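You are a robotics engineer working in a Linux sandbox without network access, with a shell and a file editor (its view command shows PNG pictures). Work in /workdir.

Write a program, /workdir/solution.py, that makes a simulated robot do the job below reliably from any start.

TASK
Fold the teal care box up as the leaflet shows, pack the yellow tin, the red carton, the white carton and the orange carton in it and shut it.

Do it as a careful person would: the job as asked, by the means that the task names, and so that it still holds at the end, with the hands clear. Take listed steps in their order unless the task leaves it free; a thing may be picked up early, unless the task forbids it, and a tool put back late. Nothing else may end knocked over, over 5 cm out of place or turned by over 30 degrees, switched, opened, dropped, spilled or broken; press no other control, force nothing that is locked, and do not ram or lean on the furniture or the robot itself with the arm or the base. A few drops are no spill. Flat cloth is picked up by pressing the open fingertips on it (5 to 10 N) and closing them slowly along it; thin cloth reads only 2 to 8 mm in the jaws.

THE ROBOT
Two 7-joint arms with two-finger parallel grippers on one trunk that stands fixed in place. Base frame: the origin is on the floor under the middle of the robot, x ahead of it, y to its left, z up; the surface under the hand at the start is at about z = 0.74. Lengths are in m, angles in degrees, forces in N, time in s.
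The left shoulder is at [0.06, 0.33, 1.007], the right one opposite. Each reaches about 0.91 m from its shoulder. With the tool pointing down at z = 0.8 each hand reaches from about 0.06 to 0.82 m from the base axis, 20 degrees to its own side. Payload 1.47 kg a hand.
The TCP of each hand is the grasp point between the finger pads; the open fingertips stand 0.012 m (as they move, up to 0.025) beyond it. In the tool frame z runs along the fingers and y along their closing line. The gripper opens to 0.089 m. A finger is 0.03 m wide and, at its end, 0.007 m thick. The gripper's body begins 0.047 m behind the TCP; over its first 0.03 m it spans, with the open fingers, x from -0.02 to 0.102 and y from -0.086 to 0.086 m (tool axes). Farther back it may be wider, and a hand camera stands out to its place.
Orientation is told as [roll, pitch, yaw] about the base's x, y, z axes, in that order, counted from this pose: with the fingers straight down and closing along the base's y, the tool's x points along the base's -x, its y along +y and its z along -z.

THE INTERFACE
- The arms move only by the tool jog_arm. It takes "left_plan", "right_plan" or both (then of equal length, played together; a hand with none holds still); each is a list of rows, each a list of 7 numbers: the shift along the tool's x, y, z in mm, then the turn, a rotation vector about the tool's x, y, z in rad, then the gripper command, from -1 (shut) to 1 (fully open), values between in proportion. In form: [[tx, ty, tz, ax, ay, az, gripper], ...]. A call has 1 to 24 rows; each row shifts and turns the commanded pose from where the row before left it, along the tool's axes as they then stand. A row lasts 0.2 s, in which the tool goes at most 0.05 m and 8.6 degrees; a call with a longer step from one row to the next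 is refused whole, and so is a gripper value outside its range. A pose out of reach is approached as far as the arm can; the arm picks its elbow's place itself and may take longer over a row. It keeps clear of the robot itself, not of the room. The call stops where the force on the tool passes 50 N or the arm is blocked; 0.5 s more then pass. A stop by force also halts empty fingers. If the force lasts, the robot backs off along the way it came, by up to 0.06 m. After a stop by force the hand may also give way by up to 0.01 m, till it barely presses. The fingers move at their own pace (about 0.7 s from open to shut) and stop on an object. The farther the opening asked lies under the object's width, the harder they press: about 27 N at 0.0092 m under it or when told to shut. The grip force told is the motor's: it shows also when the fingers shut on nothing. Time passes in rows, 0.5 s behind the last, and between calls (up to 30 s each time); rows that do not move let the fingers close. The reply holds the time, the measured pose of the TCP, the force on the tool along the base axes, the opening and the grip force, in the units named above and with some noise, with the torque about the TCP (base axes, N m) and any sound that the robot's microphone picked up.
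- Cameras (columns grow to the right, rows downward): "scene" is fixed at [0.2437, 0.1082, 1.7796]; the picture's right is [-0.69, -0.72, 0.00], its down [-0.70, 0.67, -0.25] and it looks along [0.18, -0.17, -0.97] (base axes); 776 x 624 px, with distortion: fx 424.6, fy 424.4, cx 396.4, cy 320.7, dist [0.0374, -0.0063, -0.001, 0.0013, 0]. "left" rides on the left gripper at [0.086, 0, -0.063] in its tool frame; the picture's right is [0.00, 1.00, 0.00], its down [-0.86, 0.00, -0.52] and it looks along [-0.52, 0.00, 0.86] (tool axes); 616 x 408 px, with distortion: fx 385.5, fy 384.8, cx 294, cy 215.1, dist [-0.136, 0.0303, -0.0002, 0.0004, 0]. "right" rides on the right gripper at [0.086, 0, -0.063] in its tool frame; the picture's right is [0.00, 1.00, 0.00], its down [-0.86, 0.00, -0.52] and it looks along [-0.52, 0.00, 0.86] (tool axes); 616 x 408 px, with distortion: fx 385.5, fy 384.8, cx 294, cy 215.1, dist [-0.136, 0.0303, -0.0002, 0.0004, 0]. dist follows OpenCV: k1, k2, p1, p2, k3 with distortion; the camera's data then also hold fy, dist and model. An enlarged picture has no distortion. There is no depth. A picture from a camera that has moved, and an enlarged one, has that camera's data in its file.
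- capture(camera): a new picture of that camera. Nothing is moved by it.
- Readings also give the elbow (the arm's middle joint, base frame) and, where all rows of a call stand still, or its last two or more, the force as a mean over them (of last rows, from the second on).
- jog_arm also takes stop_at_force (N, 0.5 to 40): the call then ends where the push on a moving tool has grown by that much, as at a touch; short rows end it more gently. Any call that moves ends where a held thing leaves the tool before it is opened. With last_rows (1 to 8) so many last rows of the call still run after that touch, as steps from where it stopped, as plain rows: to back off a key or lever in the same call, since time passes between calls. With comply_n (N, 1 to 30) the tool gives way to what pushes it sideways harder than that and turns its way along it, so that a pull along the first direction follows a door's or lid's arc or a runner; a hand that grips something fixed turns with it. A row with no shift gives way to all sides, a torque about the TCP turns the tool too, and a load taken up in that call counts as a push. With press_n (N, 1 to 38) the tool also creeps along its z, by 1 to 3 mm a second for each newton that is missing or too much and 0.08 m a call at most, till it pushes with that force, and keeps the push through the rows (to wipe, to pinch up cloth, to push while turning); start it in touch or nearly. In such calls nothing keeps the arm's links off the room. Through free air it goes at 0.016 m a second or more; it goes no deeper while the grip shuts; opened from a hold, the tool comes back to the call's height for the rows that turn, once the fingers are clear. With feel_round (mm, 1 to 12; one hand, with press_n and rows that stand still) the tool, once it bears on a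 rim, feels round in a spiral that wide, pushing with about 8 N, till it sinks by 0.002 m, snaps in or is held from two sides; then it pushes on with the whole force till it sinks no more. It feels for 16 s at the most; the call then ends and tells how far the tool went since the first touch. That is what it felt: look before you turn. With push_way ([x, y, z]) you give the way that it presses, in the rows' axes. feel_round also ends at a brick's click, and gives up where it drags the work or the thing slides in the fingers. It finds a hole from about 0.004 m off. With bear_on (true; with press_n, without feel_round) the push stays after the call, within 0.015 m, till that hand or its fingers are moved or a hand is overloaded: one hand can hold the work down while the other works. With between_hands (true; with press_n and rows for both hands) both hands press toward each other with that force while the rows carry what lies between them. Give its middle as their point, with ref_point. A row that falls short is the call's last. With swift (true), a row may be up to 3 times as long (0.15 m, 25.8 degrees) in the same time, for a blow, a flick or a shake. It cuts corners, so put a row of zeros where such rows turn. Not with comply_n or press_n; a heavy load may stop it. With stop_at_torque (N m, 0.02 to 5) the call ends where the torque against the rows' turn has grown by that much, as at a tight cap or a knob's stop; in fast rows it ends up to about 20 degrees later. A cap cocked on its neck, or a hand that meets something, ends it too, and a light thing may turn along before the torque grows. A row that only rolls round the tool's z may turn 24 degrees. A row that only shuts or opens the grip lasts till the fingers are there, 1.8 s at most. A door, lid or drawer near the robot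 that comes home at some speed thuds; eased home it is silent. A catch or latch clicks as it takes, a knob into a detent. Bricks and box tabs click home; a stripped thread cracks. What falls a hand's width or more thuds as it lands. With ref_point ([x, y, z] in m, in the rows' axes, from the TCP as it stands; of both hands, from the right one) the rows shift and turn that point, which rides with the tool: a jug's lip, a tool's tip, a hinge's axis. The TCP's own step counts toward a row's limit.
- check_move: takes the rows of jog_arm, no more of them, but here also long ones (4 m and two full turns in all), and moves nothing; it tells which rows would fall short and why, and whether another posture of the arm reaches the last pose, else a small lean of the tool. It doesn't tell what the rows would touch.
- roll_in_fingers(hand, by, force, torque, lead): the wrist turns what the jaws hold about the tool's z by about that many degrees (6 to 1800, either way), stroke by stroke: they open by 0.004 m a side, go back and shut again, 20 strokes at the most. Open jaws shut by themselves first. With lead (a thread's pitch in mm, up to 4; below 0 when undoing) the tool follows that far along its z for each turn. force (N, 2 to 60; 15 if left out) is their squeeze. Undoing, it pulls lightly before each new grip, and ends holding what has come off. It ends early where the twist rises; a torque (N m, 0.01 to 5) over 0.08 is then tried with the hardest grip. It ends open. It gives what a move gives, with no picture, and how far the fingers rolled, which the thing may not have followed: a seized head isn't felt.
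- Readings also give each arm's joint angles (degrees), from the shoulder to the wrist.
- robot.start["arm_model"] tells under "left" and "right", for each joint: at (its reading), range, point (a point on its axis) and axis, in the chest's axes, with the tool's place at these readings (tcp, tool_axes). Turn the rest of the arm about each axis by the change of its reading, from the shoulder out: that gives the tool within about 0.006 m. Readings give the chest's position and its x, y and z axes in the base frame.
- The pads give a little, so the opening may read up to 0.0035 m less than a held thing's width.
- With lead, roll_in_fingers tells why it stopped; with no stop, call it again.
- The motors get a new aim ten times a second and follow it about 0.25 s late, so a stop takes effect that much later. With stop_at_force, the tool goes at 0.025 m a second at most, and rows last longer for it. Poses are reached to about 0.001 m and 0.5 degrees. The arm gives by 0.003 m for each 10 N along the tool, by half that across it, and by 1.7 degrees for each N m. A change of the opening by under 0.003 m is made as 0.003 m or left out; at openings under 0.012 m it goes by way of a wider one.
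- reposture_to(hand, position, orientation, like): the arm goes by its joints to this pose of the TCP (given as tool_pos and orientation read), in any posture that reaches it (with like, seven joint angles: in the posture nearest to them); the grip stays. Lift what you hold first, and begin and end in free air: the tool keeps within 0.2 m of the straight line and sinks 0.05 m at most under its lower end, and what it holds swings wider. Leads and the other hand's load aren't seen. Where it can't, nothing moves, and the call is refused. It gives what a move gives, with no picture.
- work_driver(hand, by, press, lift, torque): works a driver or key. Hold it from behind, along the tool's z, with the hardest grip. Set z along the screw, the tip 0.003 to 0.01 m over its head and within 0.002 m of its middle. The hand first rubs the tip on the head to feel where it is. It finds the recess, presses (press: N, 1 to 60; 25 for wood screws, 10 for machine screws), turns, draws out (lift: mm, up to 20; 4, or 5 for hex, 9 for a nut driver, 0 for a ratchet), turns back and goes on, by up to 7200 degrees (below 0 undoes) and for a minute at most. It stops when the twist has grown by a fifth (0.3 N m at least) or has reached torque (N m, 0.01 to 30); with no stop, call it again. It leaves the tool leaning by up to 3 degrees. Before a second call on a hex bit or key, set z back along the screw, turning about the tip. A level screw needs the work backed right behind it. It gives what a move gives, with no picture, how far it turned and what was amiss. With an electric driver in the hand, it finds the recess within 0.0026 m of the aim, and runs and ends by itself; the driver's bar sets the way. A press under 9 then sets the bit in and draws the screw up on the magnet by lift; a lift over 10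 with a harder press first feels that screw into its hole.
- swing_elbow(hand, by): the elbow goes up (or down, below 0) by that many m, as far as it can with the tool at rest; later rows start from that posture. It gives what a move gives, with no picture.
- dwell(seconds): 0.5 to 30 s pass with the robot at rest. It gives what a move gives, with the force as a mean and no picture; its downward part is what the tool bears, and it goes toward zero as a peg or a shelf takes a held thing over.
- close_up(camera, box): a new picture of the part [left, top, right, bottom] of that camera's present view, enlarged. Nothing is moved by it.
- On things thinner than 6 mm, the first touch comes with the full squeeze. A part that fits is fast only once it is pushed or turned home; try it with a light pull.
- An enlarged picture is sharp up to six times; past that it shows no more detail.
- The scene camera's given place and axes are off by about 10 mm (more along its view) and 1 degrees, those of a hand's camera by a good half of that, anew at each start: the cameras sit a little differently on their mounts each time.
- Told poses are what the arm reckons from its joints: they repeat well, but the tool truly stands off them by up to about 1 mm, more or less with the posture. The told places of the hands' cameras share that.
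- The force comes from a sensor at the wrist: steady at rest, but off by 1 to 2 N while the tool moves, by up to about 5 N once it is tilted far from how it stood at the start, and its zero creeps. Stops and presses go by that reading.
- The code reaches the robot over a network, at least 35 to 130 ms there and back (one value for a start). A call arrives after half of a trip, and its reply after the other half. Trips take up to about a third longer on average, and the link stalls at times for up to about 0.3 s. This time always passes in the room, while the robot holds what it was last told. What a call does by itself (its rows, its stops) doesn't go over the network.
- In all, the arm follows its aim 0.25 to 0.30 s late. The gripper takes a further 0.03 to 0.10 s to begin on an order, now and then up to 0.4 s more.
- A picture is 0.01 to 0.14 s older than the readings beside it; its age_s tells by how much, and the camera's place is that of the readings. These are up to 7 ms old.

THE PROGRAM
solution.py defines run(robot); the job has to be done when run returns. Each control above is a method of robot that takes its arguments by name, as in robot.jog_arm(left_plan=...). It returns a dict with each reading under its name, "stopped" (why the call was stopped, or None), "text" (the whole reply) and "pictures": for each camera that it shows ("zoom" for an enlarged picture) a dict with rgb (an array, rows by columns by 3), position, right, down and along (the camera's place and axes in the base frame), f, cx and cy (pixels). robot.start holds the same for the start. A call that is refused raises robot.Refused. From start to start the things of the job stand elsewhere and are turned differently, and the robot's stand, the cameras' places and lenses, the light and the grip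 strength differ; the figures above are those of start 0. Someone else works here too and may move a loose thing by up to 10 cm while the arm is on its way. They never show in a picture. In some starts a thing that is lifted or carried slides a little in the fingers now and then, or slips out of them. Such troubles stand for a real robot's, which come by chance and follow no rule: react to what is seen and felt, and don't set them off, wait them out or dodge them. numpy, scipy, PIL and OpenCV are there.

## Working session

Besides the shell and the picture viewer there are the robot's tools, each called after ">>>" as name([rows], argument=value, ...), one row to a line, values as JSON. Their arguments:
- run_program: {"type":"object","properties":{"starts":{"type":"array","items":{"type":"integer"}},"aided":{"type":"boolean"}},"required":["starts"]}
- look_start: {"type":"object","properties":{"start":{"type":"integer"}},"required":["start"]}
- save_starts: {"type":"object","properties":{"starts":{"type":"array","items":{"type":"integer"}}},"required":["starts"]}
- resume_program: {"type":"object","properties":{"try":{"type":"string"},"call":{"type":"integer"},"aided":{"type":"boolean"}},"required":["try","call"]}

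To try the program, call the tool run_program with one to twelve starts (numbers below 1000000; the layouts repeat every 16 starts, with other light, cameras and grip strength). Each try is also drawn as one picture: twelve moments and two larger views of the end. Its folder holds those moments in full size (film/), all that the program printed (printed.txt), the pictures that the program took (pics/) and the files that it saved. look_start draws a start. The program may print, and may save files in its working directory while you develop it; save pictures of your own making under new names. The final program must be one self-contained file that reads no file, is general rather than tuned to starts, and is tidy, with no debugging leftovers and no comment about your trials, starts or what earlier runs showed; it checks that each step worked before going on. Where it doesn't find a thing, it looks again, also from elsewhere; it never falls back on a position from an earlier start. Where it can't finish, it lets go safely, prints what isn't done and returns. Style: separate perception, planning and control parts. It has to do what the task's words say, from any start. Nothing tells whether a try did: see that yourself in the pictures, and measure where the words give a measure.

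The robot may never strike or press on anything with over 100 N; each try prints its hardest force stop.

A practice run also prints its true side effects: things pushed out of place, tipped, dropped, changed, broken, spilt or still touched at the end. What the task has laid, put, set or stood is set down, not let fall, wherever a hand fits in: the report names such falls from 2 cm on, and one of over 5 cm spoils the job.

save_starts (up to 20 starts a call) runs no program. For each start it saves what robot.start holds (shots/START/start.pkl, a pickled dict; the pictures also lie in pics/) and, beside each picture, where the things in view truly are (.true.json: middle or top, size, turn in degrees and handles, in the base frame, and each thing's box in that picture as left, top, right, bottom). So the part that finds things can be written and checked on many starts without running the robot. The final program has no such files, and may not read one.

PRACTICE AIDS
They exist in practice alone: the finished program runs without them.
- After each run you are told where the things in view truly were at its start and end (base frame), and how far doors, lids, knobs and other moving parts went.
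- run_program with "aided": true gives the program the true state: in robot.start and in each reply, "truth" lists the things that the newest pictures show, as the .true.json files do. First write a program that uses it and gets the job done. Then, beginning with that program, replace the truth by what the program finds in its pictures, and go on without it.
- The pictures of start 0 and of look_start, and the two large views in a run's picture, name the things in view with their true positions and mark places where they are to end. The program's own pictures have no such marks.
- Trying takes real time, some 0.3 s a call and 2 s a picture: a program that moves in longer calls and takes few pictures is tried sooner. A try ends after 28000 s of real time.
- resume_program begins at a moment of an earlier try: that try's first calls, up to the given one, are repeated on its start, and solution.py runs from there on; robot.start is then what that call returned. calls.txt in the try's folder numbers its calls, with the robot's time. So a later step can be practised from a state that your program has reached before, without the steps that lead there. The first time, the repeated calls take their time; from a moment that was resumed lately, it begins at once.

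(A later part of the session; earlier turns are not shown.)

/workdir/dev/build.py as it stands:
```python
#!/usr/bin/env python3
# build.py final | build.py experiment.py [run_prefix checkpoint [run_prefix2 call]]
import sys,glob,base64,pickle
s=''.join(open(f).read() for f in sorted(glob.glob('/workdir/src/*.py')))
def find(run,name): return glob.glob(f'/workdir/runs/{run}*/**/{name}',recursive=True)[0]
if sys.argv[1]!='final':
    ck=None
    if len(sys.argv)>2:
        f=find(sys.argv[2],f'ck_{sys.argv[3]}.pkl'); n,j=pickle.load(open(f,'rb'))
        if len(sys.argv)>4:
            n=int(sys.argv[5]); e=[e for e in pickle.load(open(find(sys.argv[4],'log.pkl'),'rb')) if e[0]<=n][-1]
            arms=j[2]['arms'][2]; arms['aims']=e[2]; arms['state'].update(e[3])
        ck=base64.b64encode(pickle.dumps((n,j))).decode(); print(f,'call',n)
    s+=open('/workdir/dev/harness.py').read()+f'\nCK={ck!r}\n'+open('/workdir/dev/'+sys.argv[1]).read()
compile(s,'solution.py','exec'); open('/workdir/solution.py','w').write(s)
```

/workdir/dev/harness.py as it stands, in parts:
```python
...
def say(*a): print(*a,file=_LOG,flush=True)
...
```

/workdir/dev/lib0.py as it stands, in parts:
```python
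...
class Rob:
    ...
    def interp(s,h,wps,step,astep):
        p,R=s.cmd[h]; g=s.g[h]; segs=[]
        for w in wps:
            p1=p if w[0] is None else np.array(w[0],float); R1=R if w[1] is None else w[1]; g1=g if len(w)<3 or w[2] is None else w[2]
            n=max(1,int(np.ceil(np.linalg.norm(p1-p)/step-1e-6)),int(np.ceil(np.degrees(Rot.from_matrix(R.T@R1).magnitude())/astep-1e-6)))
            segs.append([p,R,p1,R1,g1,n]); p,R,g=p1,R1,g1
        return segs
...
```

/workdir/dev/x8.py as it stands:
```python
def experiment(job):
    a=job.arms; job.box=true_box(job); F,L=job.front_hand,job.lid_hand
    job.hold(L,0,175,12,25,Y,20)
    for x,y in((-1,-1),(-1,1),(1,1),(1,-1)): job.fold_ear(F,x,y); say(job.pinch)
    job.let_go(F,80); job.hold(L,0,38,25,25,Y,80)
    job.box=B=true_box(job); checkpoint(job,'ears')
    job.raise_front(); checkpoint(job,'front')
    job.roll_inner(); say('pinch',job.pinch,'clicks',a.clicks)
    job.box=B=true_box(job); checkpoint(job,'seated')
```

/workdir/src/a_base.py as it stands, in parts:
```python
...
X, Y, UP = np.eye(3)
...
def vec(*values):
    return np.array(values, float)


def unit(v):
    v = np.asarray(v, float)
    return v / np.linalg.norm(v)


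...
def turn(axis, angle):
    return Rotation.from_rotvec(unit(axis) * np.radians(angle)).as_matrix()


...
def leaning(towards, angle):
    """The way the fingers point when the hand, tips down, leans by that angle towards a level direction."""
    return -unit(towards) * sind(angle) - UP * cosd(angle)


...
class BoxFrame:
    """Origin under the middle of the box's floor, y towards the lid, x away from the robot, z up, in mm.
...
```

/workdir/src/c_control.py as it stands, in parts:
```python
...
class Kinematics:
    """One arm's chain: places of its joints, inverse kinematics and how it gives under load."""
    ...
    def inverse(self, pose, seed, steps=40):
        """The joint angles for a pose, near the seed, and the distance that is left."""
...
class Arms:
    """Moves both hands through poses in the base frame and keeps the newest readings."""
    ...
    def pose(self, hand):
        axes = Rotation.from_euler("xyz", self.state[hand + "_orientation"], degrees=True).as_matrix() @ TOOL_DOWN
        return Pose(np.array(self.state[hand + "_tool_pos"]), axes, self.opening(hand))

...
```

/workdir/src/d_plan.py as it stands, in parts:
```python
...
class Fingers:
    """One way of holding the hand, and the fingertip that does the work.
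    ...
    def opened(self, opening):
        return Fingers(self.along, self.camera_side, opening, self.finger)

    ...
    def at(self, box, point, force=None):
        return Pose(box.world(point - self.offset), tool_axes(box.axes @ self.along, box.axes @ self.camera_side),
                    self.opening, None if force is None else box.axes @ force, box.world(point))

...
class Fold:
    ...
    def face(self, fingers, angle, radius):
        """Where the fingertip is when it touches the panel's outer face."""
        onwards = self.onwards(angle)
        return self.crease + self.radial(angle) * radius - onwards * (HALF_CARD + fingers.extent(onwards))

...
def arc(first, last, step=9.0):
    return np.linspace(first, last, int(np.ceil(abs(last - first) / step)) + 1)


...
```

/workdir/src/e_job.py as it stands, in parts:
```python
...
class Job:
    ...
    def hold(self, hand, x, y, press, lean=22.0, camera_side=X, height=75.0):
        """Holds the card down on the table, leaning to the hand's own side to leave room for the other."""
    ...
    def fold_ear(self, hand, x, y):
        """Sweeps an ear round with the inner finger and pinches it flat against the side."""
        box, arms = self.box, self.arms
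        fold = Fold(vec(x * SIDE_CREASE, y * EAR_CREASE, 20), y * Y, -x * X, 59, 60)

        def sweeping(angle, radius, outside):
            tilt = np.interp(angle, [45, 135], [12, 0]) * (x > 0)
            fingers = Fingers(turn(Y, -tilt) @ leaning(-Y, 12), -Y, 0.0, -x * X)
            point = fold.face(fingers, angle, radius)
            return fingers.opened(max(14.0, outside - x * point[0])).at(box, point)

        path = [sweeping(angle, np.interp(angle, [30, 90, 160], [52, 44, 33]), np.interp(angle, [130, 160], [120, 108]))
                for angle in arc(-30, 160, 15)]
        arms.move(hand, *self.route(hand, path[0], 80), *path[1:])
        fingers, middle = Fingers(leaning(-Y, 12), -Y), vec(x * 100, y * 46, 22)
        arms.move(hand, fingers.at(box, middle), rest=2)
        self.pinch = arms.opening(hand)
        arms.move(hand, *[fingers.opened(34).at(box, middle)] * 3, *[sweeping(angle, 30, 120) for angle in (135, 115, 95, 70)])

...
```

```bash
cd /workdir && dev/l | cut -c1-190
```

```text
/workdir/runs/029_start3
22 54s hold |L [0.0 174.9 12.8] F[0.8 0.5 -0.1] w0 | lbe=-12 lfe=-12 ls=76 rbe=-7 d[0 0] 0
23 55s hold |L [0.0 174.7 8.8] F[1.5 0.2 12.2] w0 |
24 59s fold_ear |F [-95.8 -48.7 20.6] F[-0.0 -0.9 0.0] w24 | lfe=156 ls=84
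25 61s fold_ear |F [-99.8 -45.9 21.5] F[-0.3 -1.8 -0.2] w10 | lfe=172 ls=90 d[-1 0] 0
26 64s fold_ear |F [-99.2 -104.7 20.7] F[0.1 -0.0 -0.2] w41 | lfe=90 ls=75
9.700000000000001
27 70s fold_ear |F [-96.1 49.5 20.4] F[0.1 0.2 0.1] w24 | lbe=158 ls=85
28 71s fold_ear |F [-100.1 47.2 21.9] F[1.7 1.7 -0.1] w10 | lbe=172 ls=89
29 74s fold_ear |F [-100.9 108.9 21.2] F[-0.1 -0.1 -0.2] w40 | lbe=90 ls=75 rs=76
9.700000000000001
30 79s fold_ear |F [95.9 49.2 20.7] F[0.2 0.1 -0.2] w24 | bw=-1 rbe=13 rfe=-7 rs=82 d[-53 -12] -11
31 80s fold_ear |F [99.3 46.6 22.5] F[0.1 -0.0 0.0] w0 | rs=76
32 83s fold_ear |F [99.6 109.1 24.4] F[0.4 0.2 0.4] w40 | rbe=17 rs=83 d[-54 -11] -11
0.0
33 89s fold_ear |F [95.3 -48.7 20.7] F[0.1 -0.3 0.2] w24 | rbe=13 rs=76
34 90s fold_ear |F [99.4 -45.6 22.8] F[-0.2 -0.1 0.0] w0 |
35 93s fold_ear |F [98.5 -105.3 24.2] F[0.0 0.1 -0.1] w40 |
0.0
36 94s let_go |F [99.2 -105.8 83.8] F[-0.1 0.1 0.2] w40 |
37 97s hold |L [-1.2 37.4 13.0] F[0.7 0.5 0.1] w0 |
38 99s hold |L [-0.3 38.0 8.2] F[1.1 -0.1 25.9] w0 | bw=0
== ck ears call 38 t 98.9
39 102s meet_edge<prise |F [0.2 -150.7 12.0] F[-0.8 -0.0 7.1] w89 | d[0 0] 0
40 103s meet_edge<prise |F [1.0 -151.9 9.9] F[-2.9 -2.6 16.6] w89 |
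41 104s meet_edge<prise |F [-1.1 -137.1 11.4] F[-0.1 0.1 0.1] w88 |
42 105s meet_edge<prise |F [-1.5 -134.6 10.8] F[-0.2 -0.0 0.0] w88 |
43 106s meet_edge<prise |F [-1.4 -131.1 10.9] F[0.2 0.0 0.1] w88 |
```

```bash
cd /workdir
python3 - <<'EOF'
s=open('src/e_job.py').read()
s=s.replace('''            tilt = np.interp(angle, [45, 135], [12, 0]) * (x > 0)
            fingers = Fingers(turn(Y, -tilt) @ leaning(-Y, 12), -Y, 0.0, -x * X)
            point = fold.face(fingers, angle, radius)
            return fingers.opened(max(14.0, outside - x * point[0])).at(box, point)
''','''            fingers = Fingers(turn(Y, x * np.interp(angle, [45, 135], [3, 0])) @ leaning(-Y, 12), -Y, 0.0, -x * X)
            point = fold.face(fingers, angle, radius) + UP * np.interp(angle, [30, 90], [-7, 0])
            return fingers.opened(max(0.0, outside - x * point[0])).at(box, point)
''').replace("np.interp(angle, [30, 90, 160], [52, 44, 33])","np.interp(angle, [30, 90, 160], [54, 44, 33])").replace("for angle in arc(-30, 160, 15)]","for angle in arc(-28, 160, 15)]")
open('src/e_job.py','w').write(s)
s=open('dev/x8.py').read()
s=s.replace('''    job.hold(L,0,175,12,25,Y,20)
    for x,y in((-1,-1),(-1,1),(1,1),(1,-1)): job.fold_ear(F,x,y); say(job.pinch)
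''','''    for x in(-1,1): job.fold_ear(F,x,-1); say(job.pinch)
    job.hold(L,0,175,25,25,Y,20)
    for x in(1,-1): job.fold_ear(F,x,1); say(job.pinch)
''')
open('dev/x8.py','w').write(s)
EOF
python3 dev/build.py x8.py 026 sides
```

```text
/workdir/runs/026_start3/ck_sides.pkl call 21
```

>>> resume_program(try="026_start3", call=21, aided=true)

```text
start 3: the program ran to its end; ended at 78 s after 9 calls; force stops 0; side effects: care box lid is still touched; picture: runs/030_start3/film.png
truly, at the start (base frame, m): teal care box middle [0.612, -0.19, 0.741], turned 3.0 degrees; yellow tin middle [0.72, 0.224, 0.75], turned 55.0 degrees; teal care box inside top [0.612, -0.188, 0.743], turned 3.0 degrees; red carton middle [0.524, 0.265, 0.75], turned 102.0 degrees; white carton middle [0.505, -0.397, 0.749], turned 117.0 degrees; orange carton middle [0.712, -0.453, 0.75], turned 111.0 degrees; teal care box left front ear middle [0.49, -0.304, 0.741], turned to -0.0 degrees (shut 90.0, open 0.0); teal care box inner wall middle [0.62, -0.354, 0.741], turned to -0.0 degrees (shut 90.0, open 0.0); teal care box wall top middle [0.619, -0.326, 0.741], turned to -0.0 degrees (shut 90.0, open 0.0); teal care box front wall middle [0.617, -0.297, 0.741], turned to -0.0 degrees (shut 90.0, open 0.0); teal care box left lid wing middle [0.485, 0.017, 0.741], turned to 0.0 degrees (shut 90.0, open 0.0); teal care box lid flap middle [0.597, 0.116, 0.741], turned to 0.0 degrees (shut 90.0, open 0.0); teal care box left side middle [0.485, -0.196, 0.741], turned to 0.0 degrees (shut 90.0, open 0.0); teal care box lid middle [0.602, 0.019, 0.741], turned to 0.0 degrees (shut 90.0, open 0.0); teal care box left back ear middle [0.48, -0.09, 0.741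], turned to 0.0 degrees (shut 90.0, open 0.0); teal care box right front ear middle [0.744, -0.291, 0.741], turned to -0.0 degrees (shut 90.0, open 0.0)
truly, at the end (base frame, m): teal care box middle [0.583, -0.14, 0.742], turned 1.0 degrees; yellow tin middle [0.72, 0.224, 0.75], turned 55.0 degrees; red carton middle [0.524, 0.265, 0.75], turned 102.0 degrees; white carton middle [0.505, -0.397, 0.749], turned 117.0 degrees; orange carton middle [0.712, -0.453, 0.75], turned 111.0 degrees; teal care box lid middle [0.578, 0.07, 0.741], turned to 0.1 degrees (shut 90.0, open 0.0); teal care box back wall middle [0.58, -0.032, 0.741], turned to -0.1 degrees (shut 90.0, open 0.0); teal care box right back ear middle [0.692, -0.031, 0.765], turned to -6.7 degrees (shut 90.0, open 0.0); teal care box left lid wing middle [0.461, 0.07, 0.742], turned to 0.3 degrees (shut 90.0, open 0.0); teal care box right lid wing middle [0.695, 0.075, 0.742], turned to 0.2 degrees (shut 90.0, open 0.0); teal care box lid flap middle [0.576, 0.167, 0.742], turned to 0.3 degrees (shut 90.0, open 0.0); teal care box right side middle [0.691, -0.137, 0.766], turned to 73.7 degrees (shut 90.0, open 0.0); teal care box left back ear middle [0.466, -0.036, 0.764], turned to -12.2 degrees (shut 90.0, open 0.0); teal care box right front ear middle [0.665, -0.215, 0.774], turned to 92.0 degrees (shut 90.0, open 0.0); teal care box left side middle [0.474, -0.142, 0.766], turned to 74.4 degrees (shut 90.0, open 0.0); leaflet middle [0.988, -0.034, 0.873], turned -90.0 degrees
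truly, parts that move: teal care box left front ear turns from 90 (shut) to 0 (open) degrees: -0 at the start, -12.2 to 172 on the way, 90.2 at the end; teal care box inner wall turns from 90 (shut) to 0 (open) degrees: -0 at the start, -0 to -0 on the way, -0 at the end; teal care box wall top turns from 90 (shut) to 0 (open) degrees: -0 at the start, -0 to -0 on the way, -0 at the end; teal care box front wall turns from 90 (shut) to 0 (open) degrees: -0 at the start, -0 to 0.1 on the way, 0 at the end; teal care box left lid wing turns from 90 (shut) to 0 (open) degrees: 0 at the start, 0 to 0.3 on the way, 0.3 at the end; teal care box lid flap turns from 90 (shut) to 0 (open) degrees: 0 at the start, 0 to 0.3 on the way, 0.3 at the end; teal care box left side turns from 90 (shut) to 0 (open) degrees: 0 at the start, 0 to 89.1 on the way, 74.4 at the end; teal care box lid turns from 90 (shut) to 0 (open) degrees: 0 at the start, -0.4 to 0.1 on the way, 0.1 at the end
Traceback (most recent call last):
  File "solution.py", line 643, in run
    try: experiment(job)
         ~~~~~~~~~~^^^^^
  File "solution.py", line 652, in experiment
    for x in(1,-1): job.fold_ear(F,x,1); say(job.pinch)
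                    ~~~~~~~~~~~~^^^^^^^
  File "solution.py", line 505, in fold_ear
    arms.move(hand, *self.route(hand, path[0], 80), *path[1:])
    ~~~~~~~~~^^^^^^^^^^^^^^^^^^^^^^^^^^^^^^^^^^^^^^^^^^^^^^^^^
  File "solution.py", line 248, in move
    return self.follow({hand: poses}, **options)
           ~~~~~~~~~~~^^^^^^^^^^^^^^^^^^^^^^^^^^
  File "solution.py", line 222, in follow
    raise Trouble("a pose was out of the arm's reach")
<run_path>.Trouble: a pose was out of the arm's reach
```

```bash
cd /workdir && dev/l | cut -c1-190
```

```text
/workdir/runs/030_start3
22 56s fold_ear |F [-96.0 -50.0 19.9] F[-0.2 0.0 0.4] w24 | lbe=-12 lfe=157 ls=84 rbe=-7 rs=76 d[0 0] 0
23 57s fold_ear |F [-99.2 -47.4 20.8] F[2.7 -1.5 -0.1] w9 | lfe=172 ls=89
24 60s fold_ear |F [-99.6 -105.1 17.2] F[0.1 -0.0 0.1] w41 | lfe=90 ls=74
9.1
25 66s fold_ear |F [96.1 -49.4 19.2] F[0.6 -0.9 -0.4] w22 | rfe=159 rs=85
26 67s fold_ear |F [98.6 -48.4 20.1] F[-2.2 -3.6 0.0] w9 | rfe=172 rs=89
27 70s fold_ear |F [99.7 -105.5 16.9] F[-0.1 -0.1 -0.1] w41 | rfe=92 rs=74
9.1
28 73s hold |L [-0.4 175.1 12.0] F[0.8 0.6 -0.4] w0 |
29 75s hold |L [-0.6 174.9 8.4] F[-0.3 1.5 25.6] w0 |
30 78s fold_ear |F [139.8 108.7 79.6] F[-0.0 -0.2 -0.1] w0 |
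   ! ['right hand out of reach, approached as far as the arm can: row 9 (row 9: the arm is stretched; short by 0.009 m and 0.0 degrees)']
```

```bash
cd /workdir && cat > dev/reach.py <<'EOF'
import pickle,glob,numpy as np
exec(''.join(open(f).read() for f in sorted(glob.glob('/workdir/src/*.py'))))
np.set_printoptions(precision=3,suppress=True,linewidth=150)
def load(s): return pickle.load(open(f'/workdir/shots/{s}/start.pkl','rb'))
def margin(k,pose):
    """how much further (m) the pose could be from the shoulder, level"""
    sh=k.points[1]; d=pose.position-sh; d[2]=0; d=unit(d); best=-1
    lo,hi=-.1,.25
    def ok(t):
        p=pose._replace(position=pose.position+d*t)
        return min(k.inverse(p,np.radians(Arms.HOME_JOINTS+vec(0,0,0,0,0,0,r)),60)[1] for r in(-110,0,110))<1e-3
    for _ in range(7):
        m=(lo+hi)/2
        if ok(m): lo=m
        else: hi=m
    return lo
if __name__=='__main__':
    st=load(3); k=Kinematics(st,'right'); print(k.points,k.axes,np.degrees(k.limits),k.tcp,sep='\n')
    for bx,by,ly,z in((.583,-.14,12,80),(.583,-.14,12,13),(.583,-.14,22,80),(.583,-.14,22,13),(.57,-.15,22,80)):
        B=BoxFrame((bx,by),1,.74); fg=Fingers(turn(Y,3)@leaning(-Y,ly),-Y,0.,-X)
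        print(bx,by,ly,z,round(margin(k,fg.at(B,vec(149,109,z))),3))
EOF
python3 dev/reach.py
```

```text
[[ 0.06  -0.33   1.007]
 [ 0.06  -0.33   1.007]
 [ 0.07  -0.239  1.285]
 [ 0.12  -0.255  1.289]
 [ 0.439 -0.384  1.223]
 [ 0.439 -0.384  1.223]
 [ 0.507 -0.418  1.126]]
[[ 0.     0.     1.   ]
 [ 0.995 -0.103  0.   ]
 [ 0.032  0.311  0.95 ]
 [ 0.303  0.903 -0.306]
 [ 0.825 -0.409 -0.39 ]
 [ 0.444  0.896  0.001]
 [ 0.     0.001 -1.   ]]
[[-175.  175.]
 [-116.  118.]
 [-175.  175.]
 [  -3.  181.]
 [-175.  175.]
 [ -95.  178.]
 [-175.  175.]]
[ 0.507 -0.418  0.976]
0.583 -0.14 12 80 -0.007
0.583 -0.14 12 13 -0.002
0.583 -0.14 22 80 0.009
0.583 -0.14 22 13 0.012
0.57 -0.15 22 80 0.023
```

```bash
cd /workdir && ls dev src runs | head -120
```

```text
dev:
build.py
e1.py
e2.py
e3.py
e4.py
fitk.py
geo.py
harness.py
kin.py
l
lib0.py
mont.py
ortho.py
outline.py
rdlog.py
reach.py
true_poses.npy
x1.py
x2.py
x3.py
x4.py
x5.py
x6.py
x7.py
x8.py

runs:
002_start3
003_start3
004_start3
005_start3
006_start3
007_start3
008_start3
009_start3
010_start3
011_start3
012_start3
013_start3
014_start3
015_start3
016_start3
017_start3
018_start3
019_start3
020_start3
021_start3
022_start3
023_start3
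024_start3
025_start3
026_start3
027_start3
028_start3
029_start3
030_start3

src:
a_base.py
c_control.py
d_plan.py
e_job.py
```

```bash
cd /workdir && cat src/a_base.py src/c_control.py
```

```text
"""Fold the care box, pack it and shut it.

Parts: geometry and the box's measures, perception (Eyes), control (Arms), planning (paths in the box's frame)
and the job itself (Job). World lengths are in m; lengths in the box's frame are in mm.
"""
import re
from collections import namedtuple

import cv2
import numpy as np
from scipy.optimize import least_squares
from scipy.spatial.transform import Rotation

HANDS = ("left", "right")
X, Y, UP = np.eye(3)
TOOL_DOWN = np.diag([-1.0, 1.0, -1.0])
FULL_OPEN = 88.7


class Trouble(Exception):
    """A step that could not be done."""


def vec(*values):
    return np.array(values, float)


def unit(v):
    v = np.asarray(v, float)
    return v / np.linalg.norm(v)


def sind(angle):
    return np.sin(np.radians(angle))


def cosd(angle):
    return np.cos(np.radians(angle))


def wrap(angle, period=360.0):
    return (angle + period / 2) % period - period / 2


def turn(axis, angle):
    return Rotation.from_rotvec(unit(axis) * np.radians(angle)).as_matrix()


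def rotvec(matrix):
    return Rotation.from_matrix(matrix).as_rotvec()


def tool_axes(along, camera_side):
    """The tool's axes, from the way the fingers point and the side that the hand camera is on."""
    z = unit(along)
    x = unit(camera_side - z * (z @ camera_side))
    return np.column_stack([x, np.cross(z, x), z])


def leaning(towards, angle):
    """The way the fingers point when the hand, tips down, leans by that angle towards a level direction."""
    return -unit(towards) * sind(angle) - UP * cosd(angle)


def fingertip_reach(opening):
    """How far the fingertips stand beyond the TCP at an opening (mm): the fingers swing on links."""
    return np.sqrt(55.0 ** 2 - (opening / 2 - 9.0) ** 2) - 29.7


# A pose of a hand: TCP (m), tool axes, opening (mm), and the force (N) that it is to exert at a point (m).
Pose = namedtuple("Pose", "position axes opening force point", defaults=(None, None))


class BoxFrame:
    """Origin under the middle of the box's floor, y towards the lid, x away from the robot, z up, in mm.

    The box and the robot are both symmetric, so the frame is simply mirrored when the lid lies to the right.
    """

    def __init__(self, centre, yaw, table):
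        self.origin = vec(centre[0], centre[1], table)
        self.yaw = wrap(yaw)
        self.side = 1.0 if abs(self.yaw) < 90 else -1.0
        self.axes = turn(UP, yaw) @ np.diag([self.side, 1.0, 1.0])

    def world(self, point):
        return self.origin + np.asarray(point, float) @ self.axes.T / 1000

    def local(self, point):
        return (np.asarray(point, float) - self.origin) @ self.axes * 1000


# The blank's measures (mm): creases, free edges and the card's half thickness.
HALF_CARD = 1.5
SIDE_CREASE, SIDE_WIDTH = 101.5, 51.0
EAR_CREASE = 78.2
END_CREASE, WALL_HEIGHT = 81.6, 51.0
ROLL_WIDTH, INNER_HEIGHT = 6.7, 49.3
LID_CREASE, LID_LENGTH = 132.6, 153.0
WING_CREASE, WING_WIDTH = 97.0, 43.5
FLAP_CREASE, FLAP_WIDTH = 285.6, 43.5


# ---------------------------------------------------------------------------------------------------------------
# Control
# ---------------------------------------------------------------------------------------------------------------

class Kinematics:
    """One arm's chain: places of its joints, inverse kinematics and how it gives under load."""

    JOINT_STIFFNESS = vec(1000, 1050, 850, 850, 800, 650, 650)   # N m / rad
    TOOL_GIVE = vec(0.15, 0.15, 0.3) / 1000   # m / N
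    TOOL_TWIST = np.radians(1.7)   # rad / (N m)

    def __init__(self, start, hand):
        model = start["arm_model"][hand]
        chest, axes = np.array(start["chest position"]), np.array(start["chest axes"]).T
        self.zero = np.radians(model["at"])
        self.limits = np.radians(model["range"])
        self.points = np.array(model["point"]) @ axes.T + chest
        self.axes = np.array([unit(axes @ a) for a in model["axis"]])
        self.tcp = axes @ np.array(model["tcp"]) + chest
        self.tool = Rotation.from_matrix(axes @ np.array(model["tool_axes"]).T).as_matrix()
        self.skew = [np.cross(np.eye(3), a) for a in self.axes]

    def forward(self, joints):
        """TCP, tool axes, a point on each joint's axis and the Jacobian."""
        rot, shift, points, axes = np.eye(3), np.zeros(3), [], []
        for angle, point, axis, skew in zip(joints - self.zero, self.points, self.axes, self.skew):
            step = np.eye(3) + np.sin(angle) * skew + (1 - np.cos(angle)) * skew @ skew
            points.append(rot @ point + shift)
            axes.append(rot @ axis)
            shift = shift + rot @ (point - step @ point)
            rot = rot @ step
        tcp, points, axes = rot @ self.tcp + shift, np.array(points), np.array(axes)
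        return tcp, rot @ self.tool, points, np.vstack([np.cross(axes, tcp - points).T, axes.T])

    def inverse(self, pose, seed, steps=40):
        """The joint angles for a pose, near the seed, and the distance that is left."""
        joints, weights = np.array(seed, float), vec(1, 1, 1, 0.3, 0.3, 0.3)
        for _ in range(steps):
            tcp, axes, _, jacobian = self.forward(joints)
            error = np.r_[pose.position - tcp, rotvec(pose.axes @ axes.T)] * weights
            miss = np.linalg.norm(error)
            if miss < 5e-4:
                break
            jacobian = jacobian * weights[:, None]
            joints += jacobian.T @ np.linalg.solve(jacobian @ jacobian.T + 3e-4 * np.eye(6), error * min(1, 0.1 / miss))
            joints = np.clip(joints, *self.limits.T)
        return joints, miss

    def aim(self, pose, joints):
        """What to ask of the springy arm so that it stands in the pose while exerting the pose's force."""
        if pose.force is None:
            return pose
        jacobian = self.forward(self.inverse(pose, joints, 6)[0])[3]
        wrench = np.r_[pose.force, np.cross(pose.point - pose.position, pose.force)]
        give = jacobian @ (jacobian.T @ wrench / self.JOINT_STIFFNESS)
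        give += np.r_[pose.axes @ (pose.force @ pose.axes * self.TOOL_GIVE), wrench[3:] * self.TOOL_TWIST]
        return Pose(pose.position + give[:3], Rotation.from_rotvec(give[3:]).as_matrix() @ pose.axes, pose.opening)


class Arms:
    """Moves both hands through poses in the base frame and keeps the newest readings."""

    ROWS_PER_CALL = 24
    HOME_JOINTS = vec(20, 10, 0, 95, 0, 70, 0)

    def __init__(self, robot):
        self.robot = robot
        self.state = dict(robot.start)
        self.chain = {hand: Kinematics(robot.start, hand) for hand in HANDS}
        self.aims = {hand: self.pose(hand) for hand in HANDS}
        self.loads = {}
        self.clicks = 0

    def call(self, name, **arguments):
        reply = getattr(self.robot, name)(**arguments)
        self.state.update(reply)
        self.clicks += str(reply.get("heard", "")).count("click")
        return reply

    def pose(self, hand):
        axes = Rotation.from_euler("xyz", self.state[hand + "_orientation"], degrees=True).as_matrix() @ TOOL_DOWN
        return Pose(np.array(self.state[hand + "_tool_pos"]), axes, self.opening(hand))

    def opening(self, hand):
        return float(np.clip(self.state[hand + "_gripper_width"] * 1000, 0, FULL_OPEN))

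    def force(self, hand):
        """The force on the tool."""
        return np.array(self.state[hand + "_ft_force"])

    def joints(self, hand):
        return np.radians(self.state[hand + "_joint angles"])

    def reposture(self, hand, pose):
        """Goes to a pose in free air, into the elbow-up posture that leaves the wrist most room to turn."""
        chain = self.chain[hand]
        found = [chain.inverse(pose, np.radians(self.HOME_JOINTS + vec(0, 0, 0, 0, 0, 0, roll)))
                 for roll in (-110, 0, 110)]
        like = min(found, key=lambda f: 1000 * f[1] + np.abs(f[0][[2, 4, 6]]).sum())[0]
        angles = Rotation.from_matrix(pose.axes @ TOOL_DOWN).as_euler("xyz", degrees=True)
        self.call("reposture_to", hand=hand, position=pose.position.tolist(), orientation=angles.tolist(),
                  like=np.degrees(like).tolist())
        self.aims[hand] = pose._replace(opening=self.aims[hand].opening, force=None)

    def follow(self, paths, step=45.0, rest=0, carrying=False, **options):
        """Plays lists of poses, one list for each hand named, at most `step` mm a row.

        Tells if it ended early, by a touch that was asked for or because the thing carried left the fingers.
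        Card that springs out from between the fingers stops a call too; then the path is taken up again.
        """
        plans, stops = self._rows(paths, step / 1000, rest), 0
        self.loads.update(dict.fromkeys(paths))
        while any(plans.values()):
            part = {hand + "_plan": self._relative(hand, plan[:self.ROWS_PER_CALL]) for hand, plan in plans.items()}
            reply = self.call("jog_arm", **part, **options)
            why = reply["stopped"] or ""
            if any("out of reach" in key for key in reply):
                self._settle(paths)
                raise Trouble("a pose was out of the arm's reach")
            if not why:
                plans = {hand: plan[self.ROWS_PER_CALL:] for hand, plan in plans.items()}
                continue
            self._settle(HANDS)
            lost, stops = "left the tool" in why, stops + 1
            if stops > 8 or not lost and "stop_at_force" not in options:
                raise Trouble("the arm met something: " + why)
            for hand, load in list(self.loads.items()):
                if load:
                    self.move(hand, load, step=8)
            if carrying or not lost:
                return True
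            row = int(re.search(r"row (\d+)", why).group(1))
            plans = {hand: plan[min(row, len(plan) - 1):] for hand, plan in plans.items()}
            lead = self._rows({hand: plan[:1] for hand, plan in plans.items()}, min(step, 12) / 1000, 0)
            plans = {hand: lead[hand] + plan[1:] for hand, plan in plans.items()}
        self.loads.update({hand: path[-1] for hand, path in paths.items() if path[-1].force is not None})
        return False

    def _settle(self, hands):
        """After a stop the robot takes the measured pose for the commanded one."""
        for hand in hands:
            self.aims[hand] = self.pose(hand)._replace(opening=self.aims[hand].opening)

    def move(self, hand, *poses, **options):
        return self.follow({hand: poses}, **options)

    def feel(self, hand, pose, force=3.0, step=4.0):
        """Goes slowly towards a pose and tells if the hand touched something on the way."""
        return self.move(hand, pose, step=step, stop_at_force=force)

    def _rows(self, paths, step, rest):
        count = max(len(path) for path in paths.values())
        last = {hand: self.aims[hand] for hand in paths}
        plans = {hand: [] for hand in paths}
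        for index in range(count):
            goals = {hand: self.chain[hand].aim(path[min(index, len(path) - 1)], self.joints(hand))
                     for hand, path in paths.items()}
            turns = {hand: rotvec(last[hand].axes.T @ goals[hand].axes) for hand in paths}
            rows = int(np.ceil(max(1e-3, *(np.linalg.norm(goals[h].position - last[h].position) / step for h in paths),
                                   *(np.linalg.norm(t) / np.radians(8.4) for t in turns.values()))))
            for hand, goal in goals.items():
                begin = last[hand]
                plans[hand] += [Pose(begin.position + (goal.position - begin.position) * part,
                                     begin.axes @ Rotation.from_rotvec(turns[hand] * part).as_matrix(), goal.opening)
                                for part in np.arange(1, rows + 1) / rows]
            last = goals
        return {hand: plan + plan[-1:] * rest for hand, plan in plans.items()}

    def _relative(self, hand, poses):
        rows = []
        for pose in poses:
            last = self.aims[hand]
            rows.append([*(last.axes.T @ (pose.position - last.position) * 1000).tolist(),
                         *rotvec(last.axes.T @ pose.axes).tolist(),
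                         float(np.clip(2 * pose.opening / FULL_OPEN - 1, -1, 1))])
            self.aims[hand] = pose
        return rows
```

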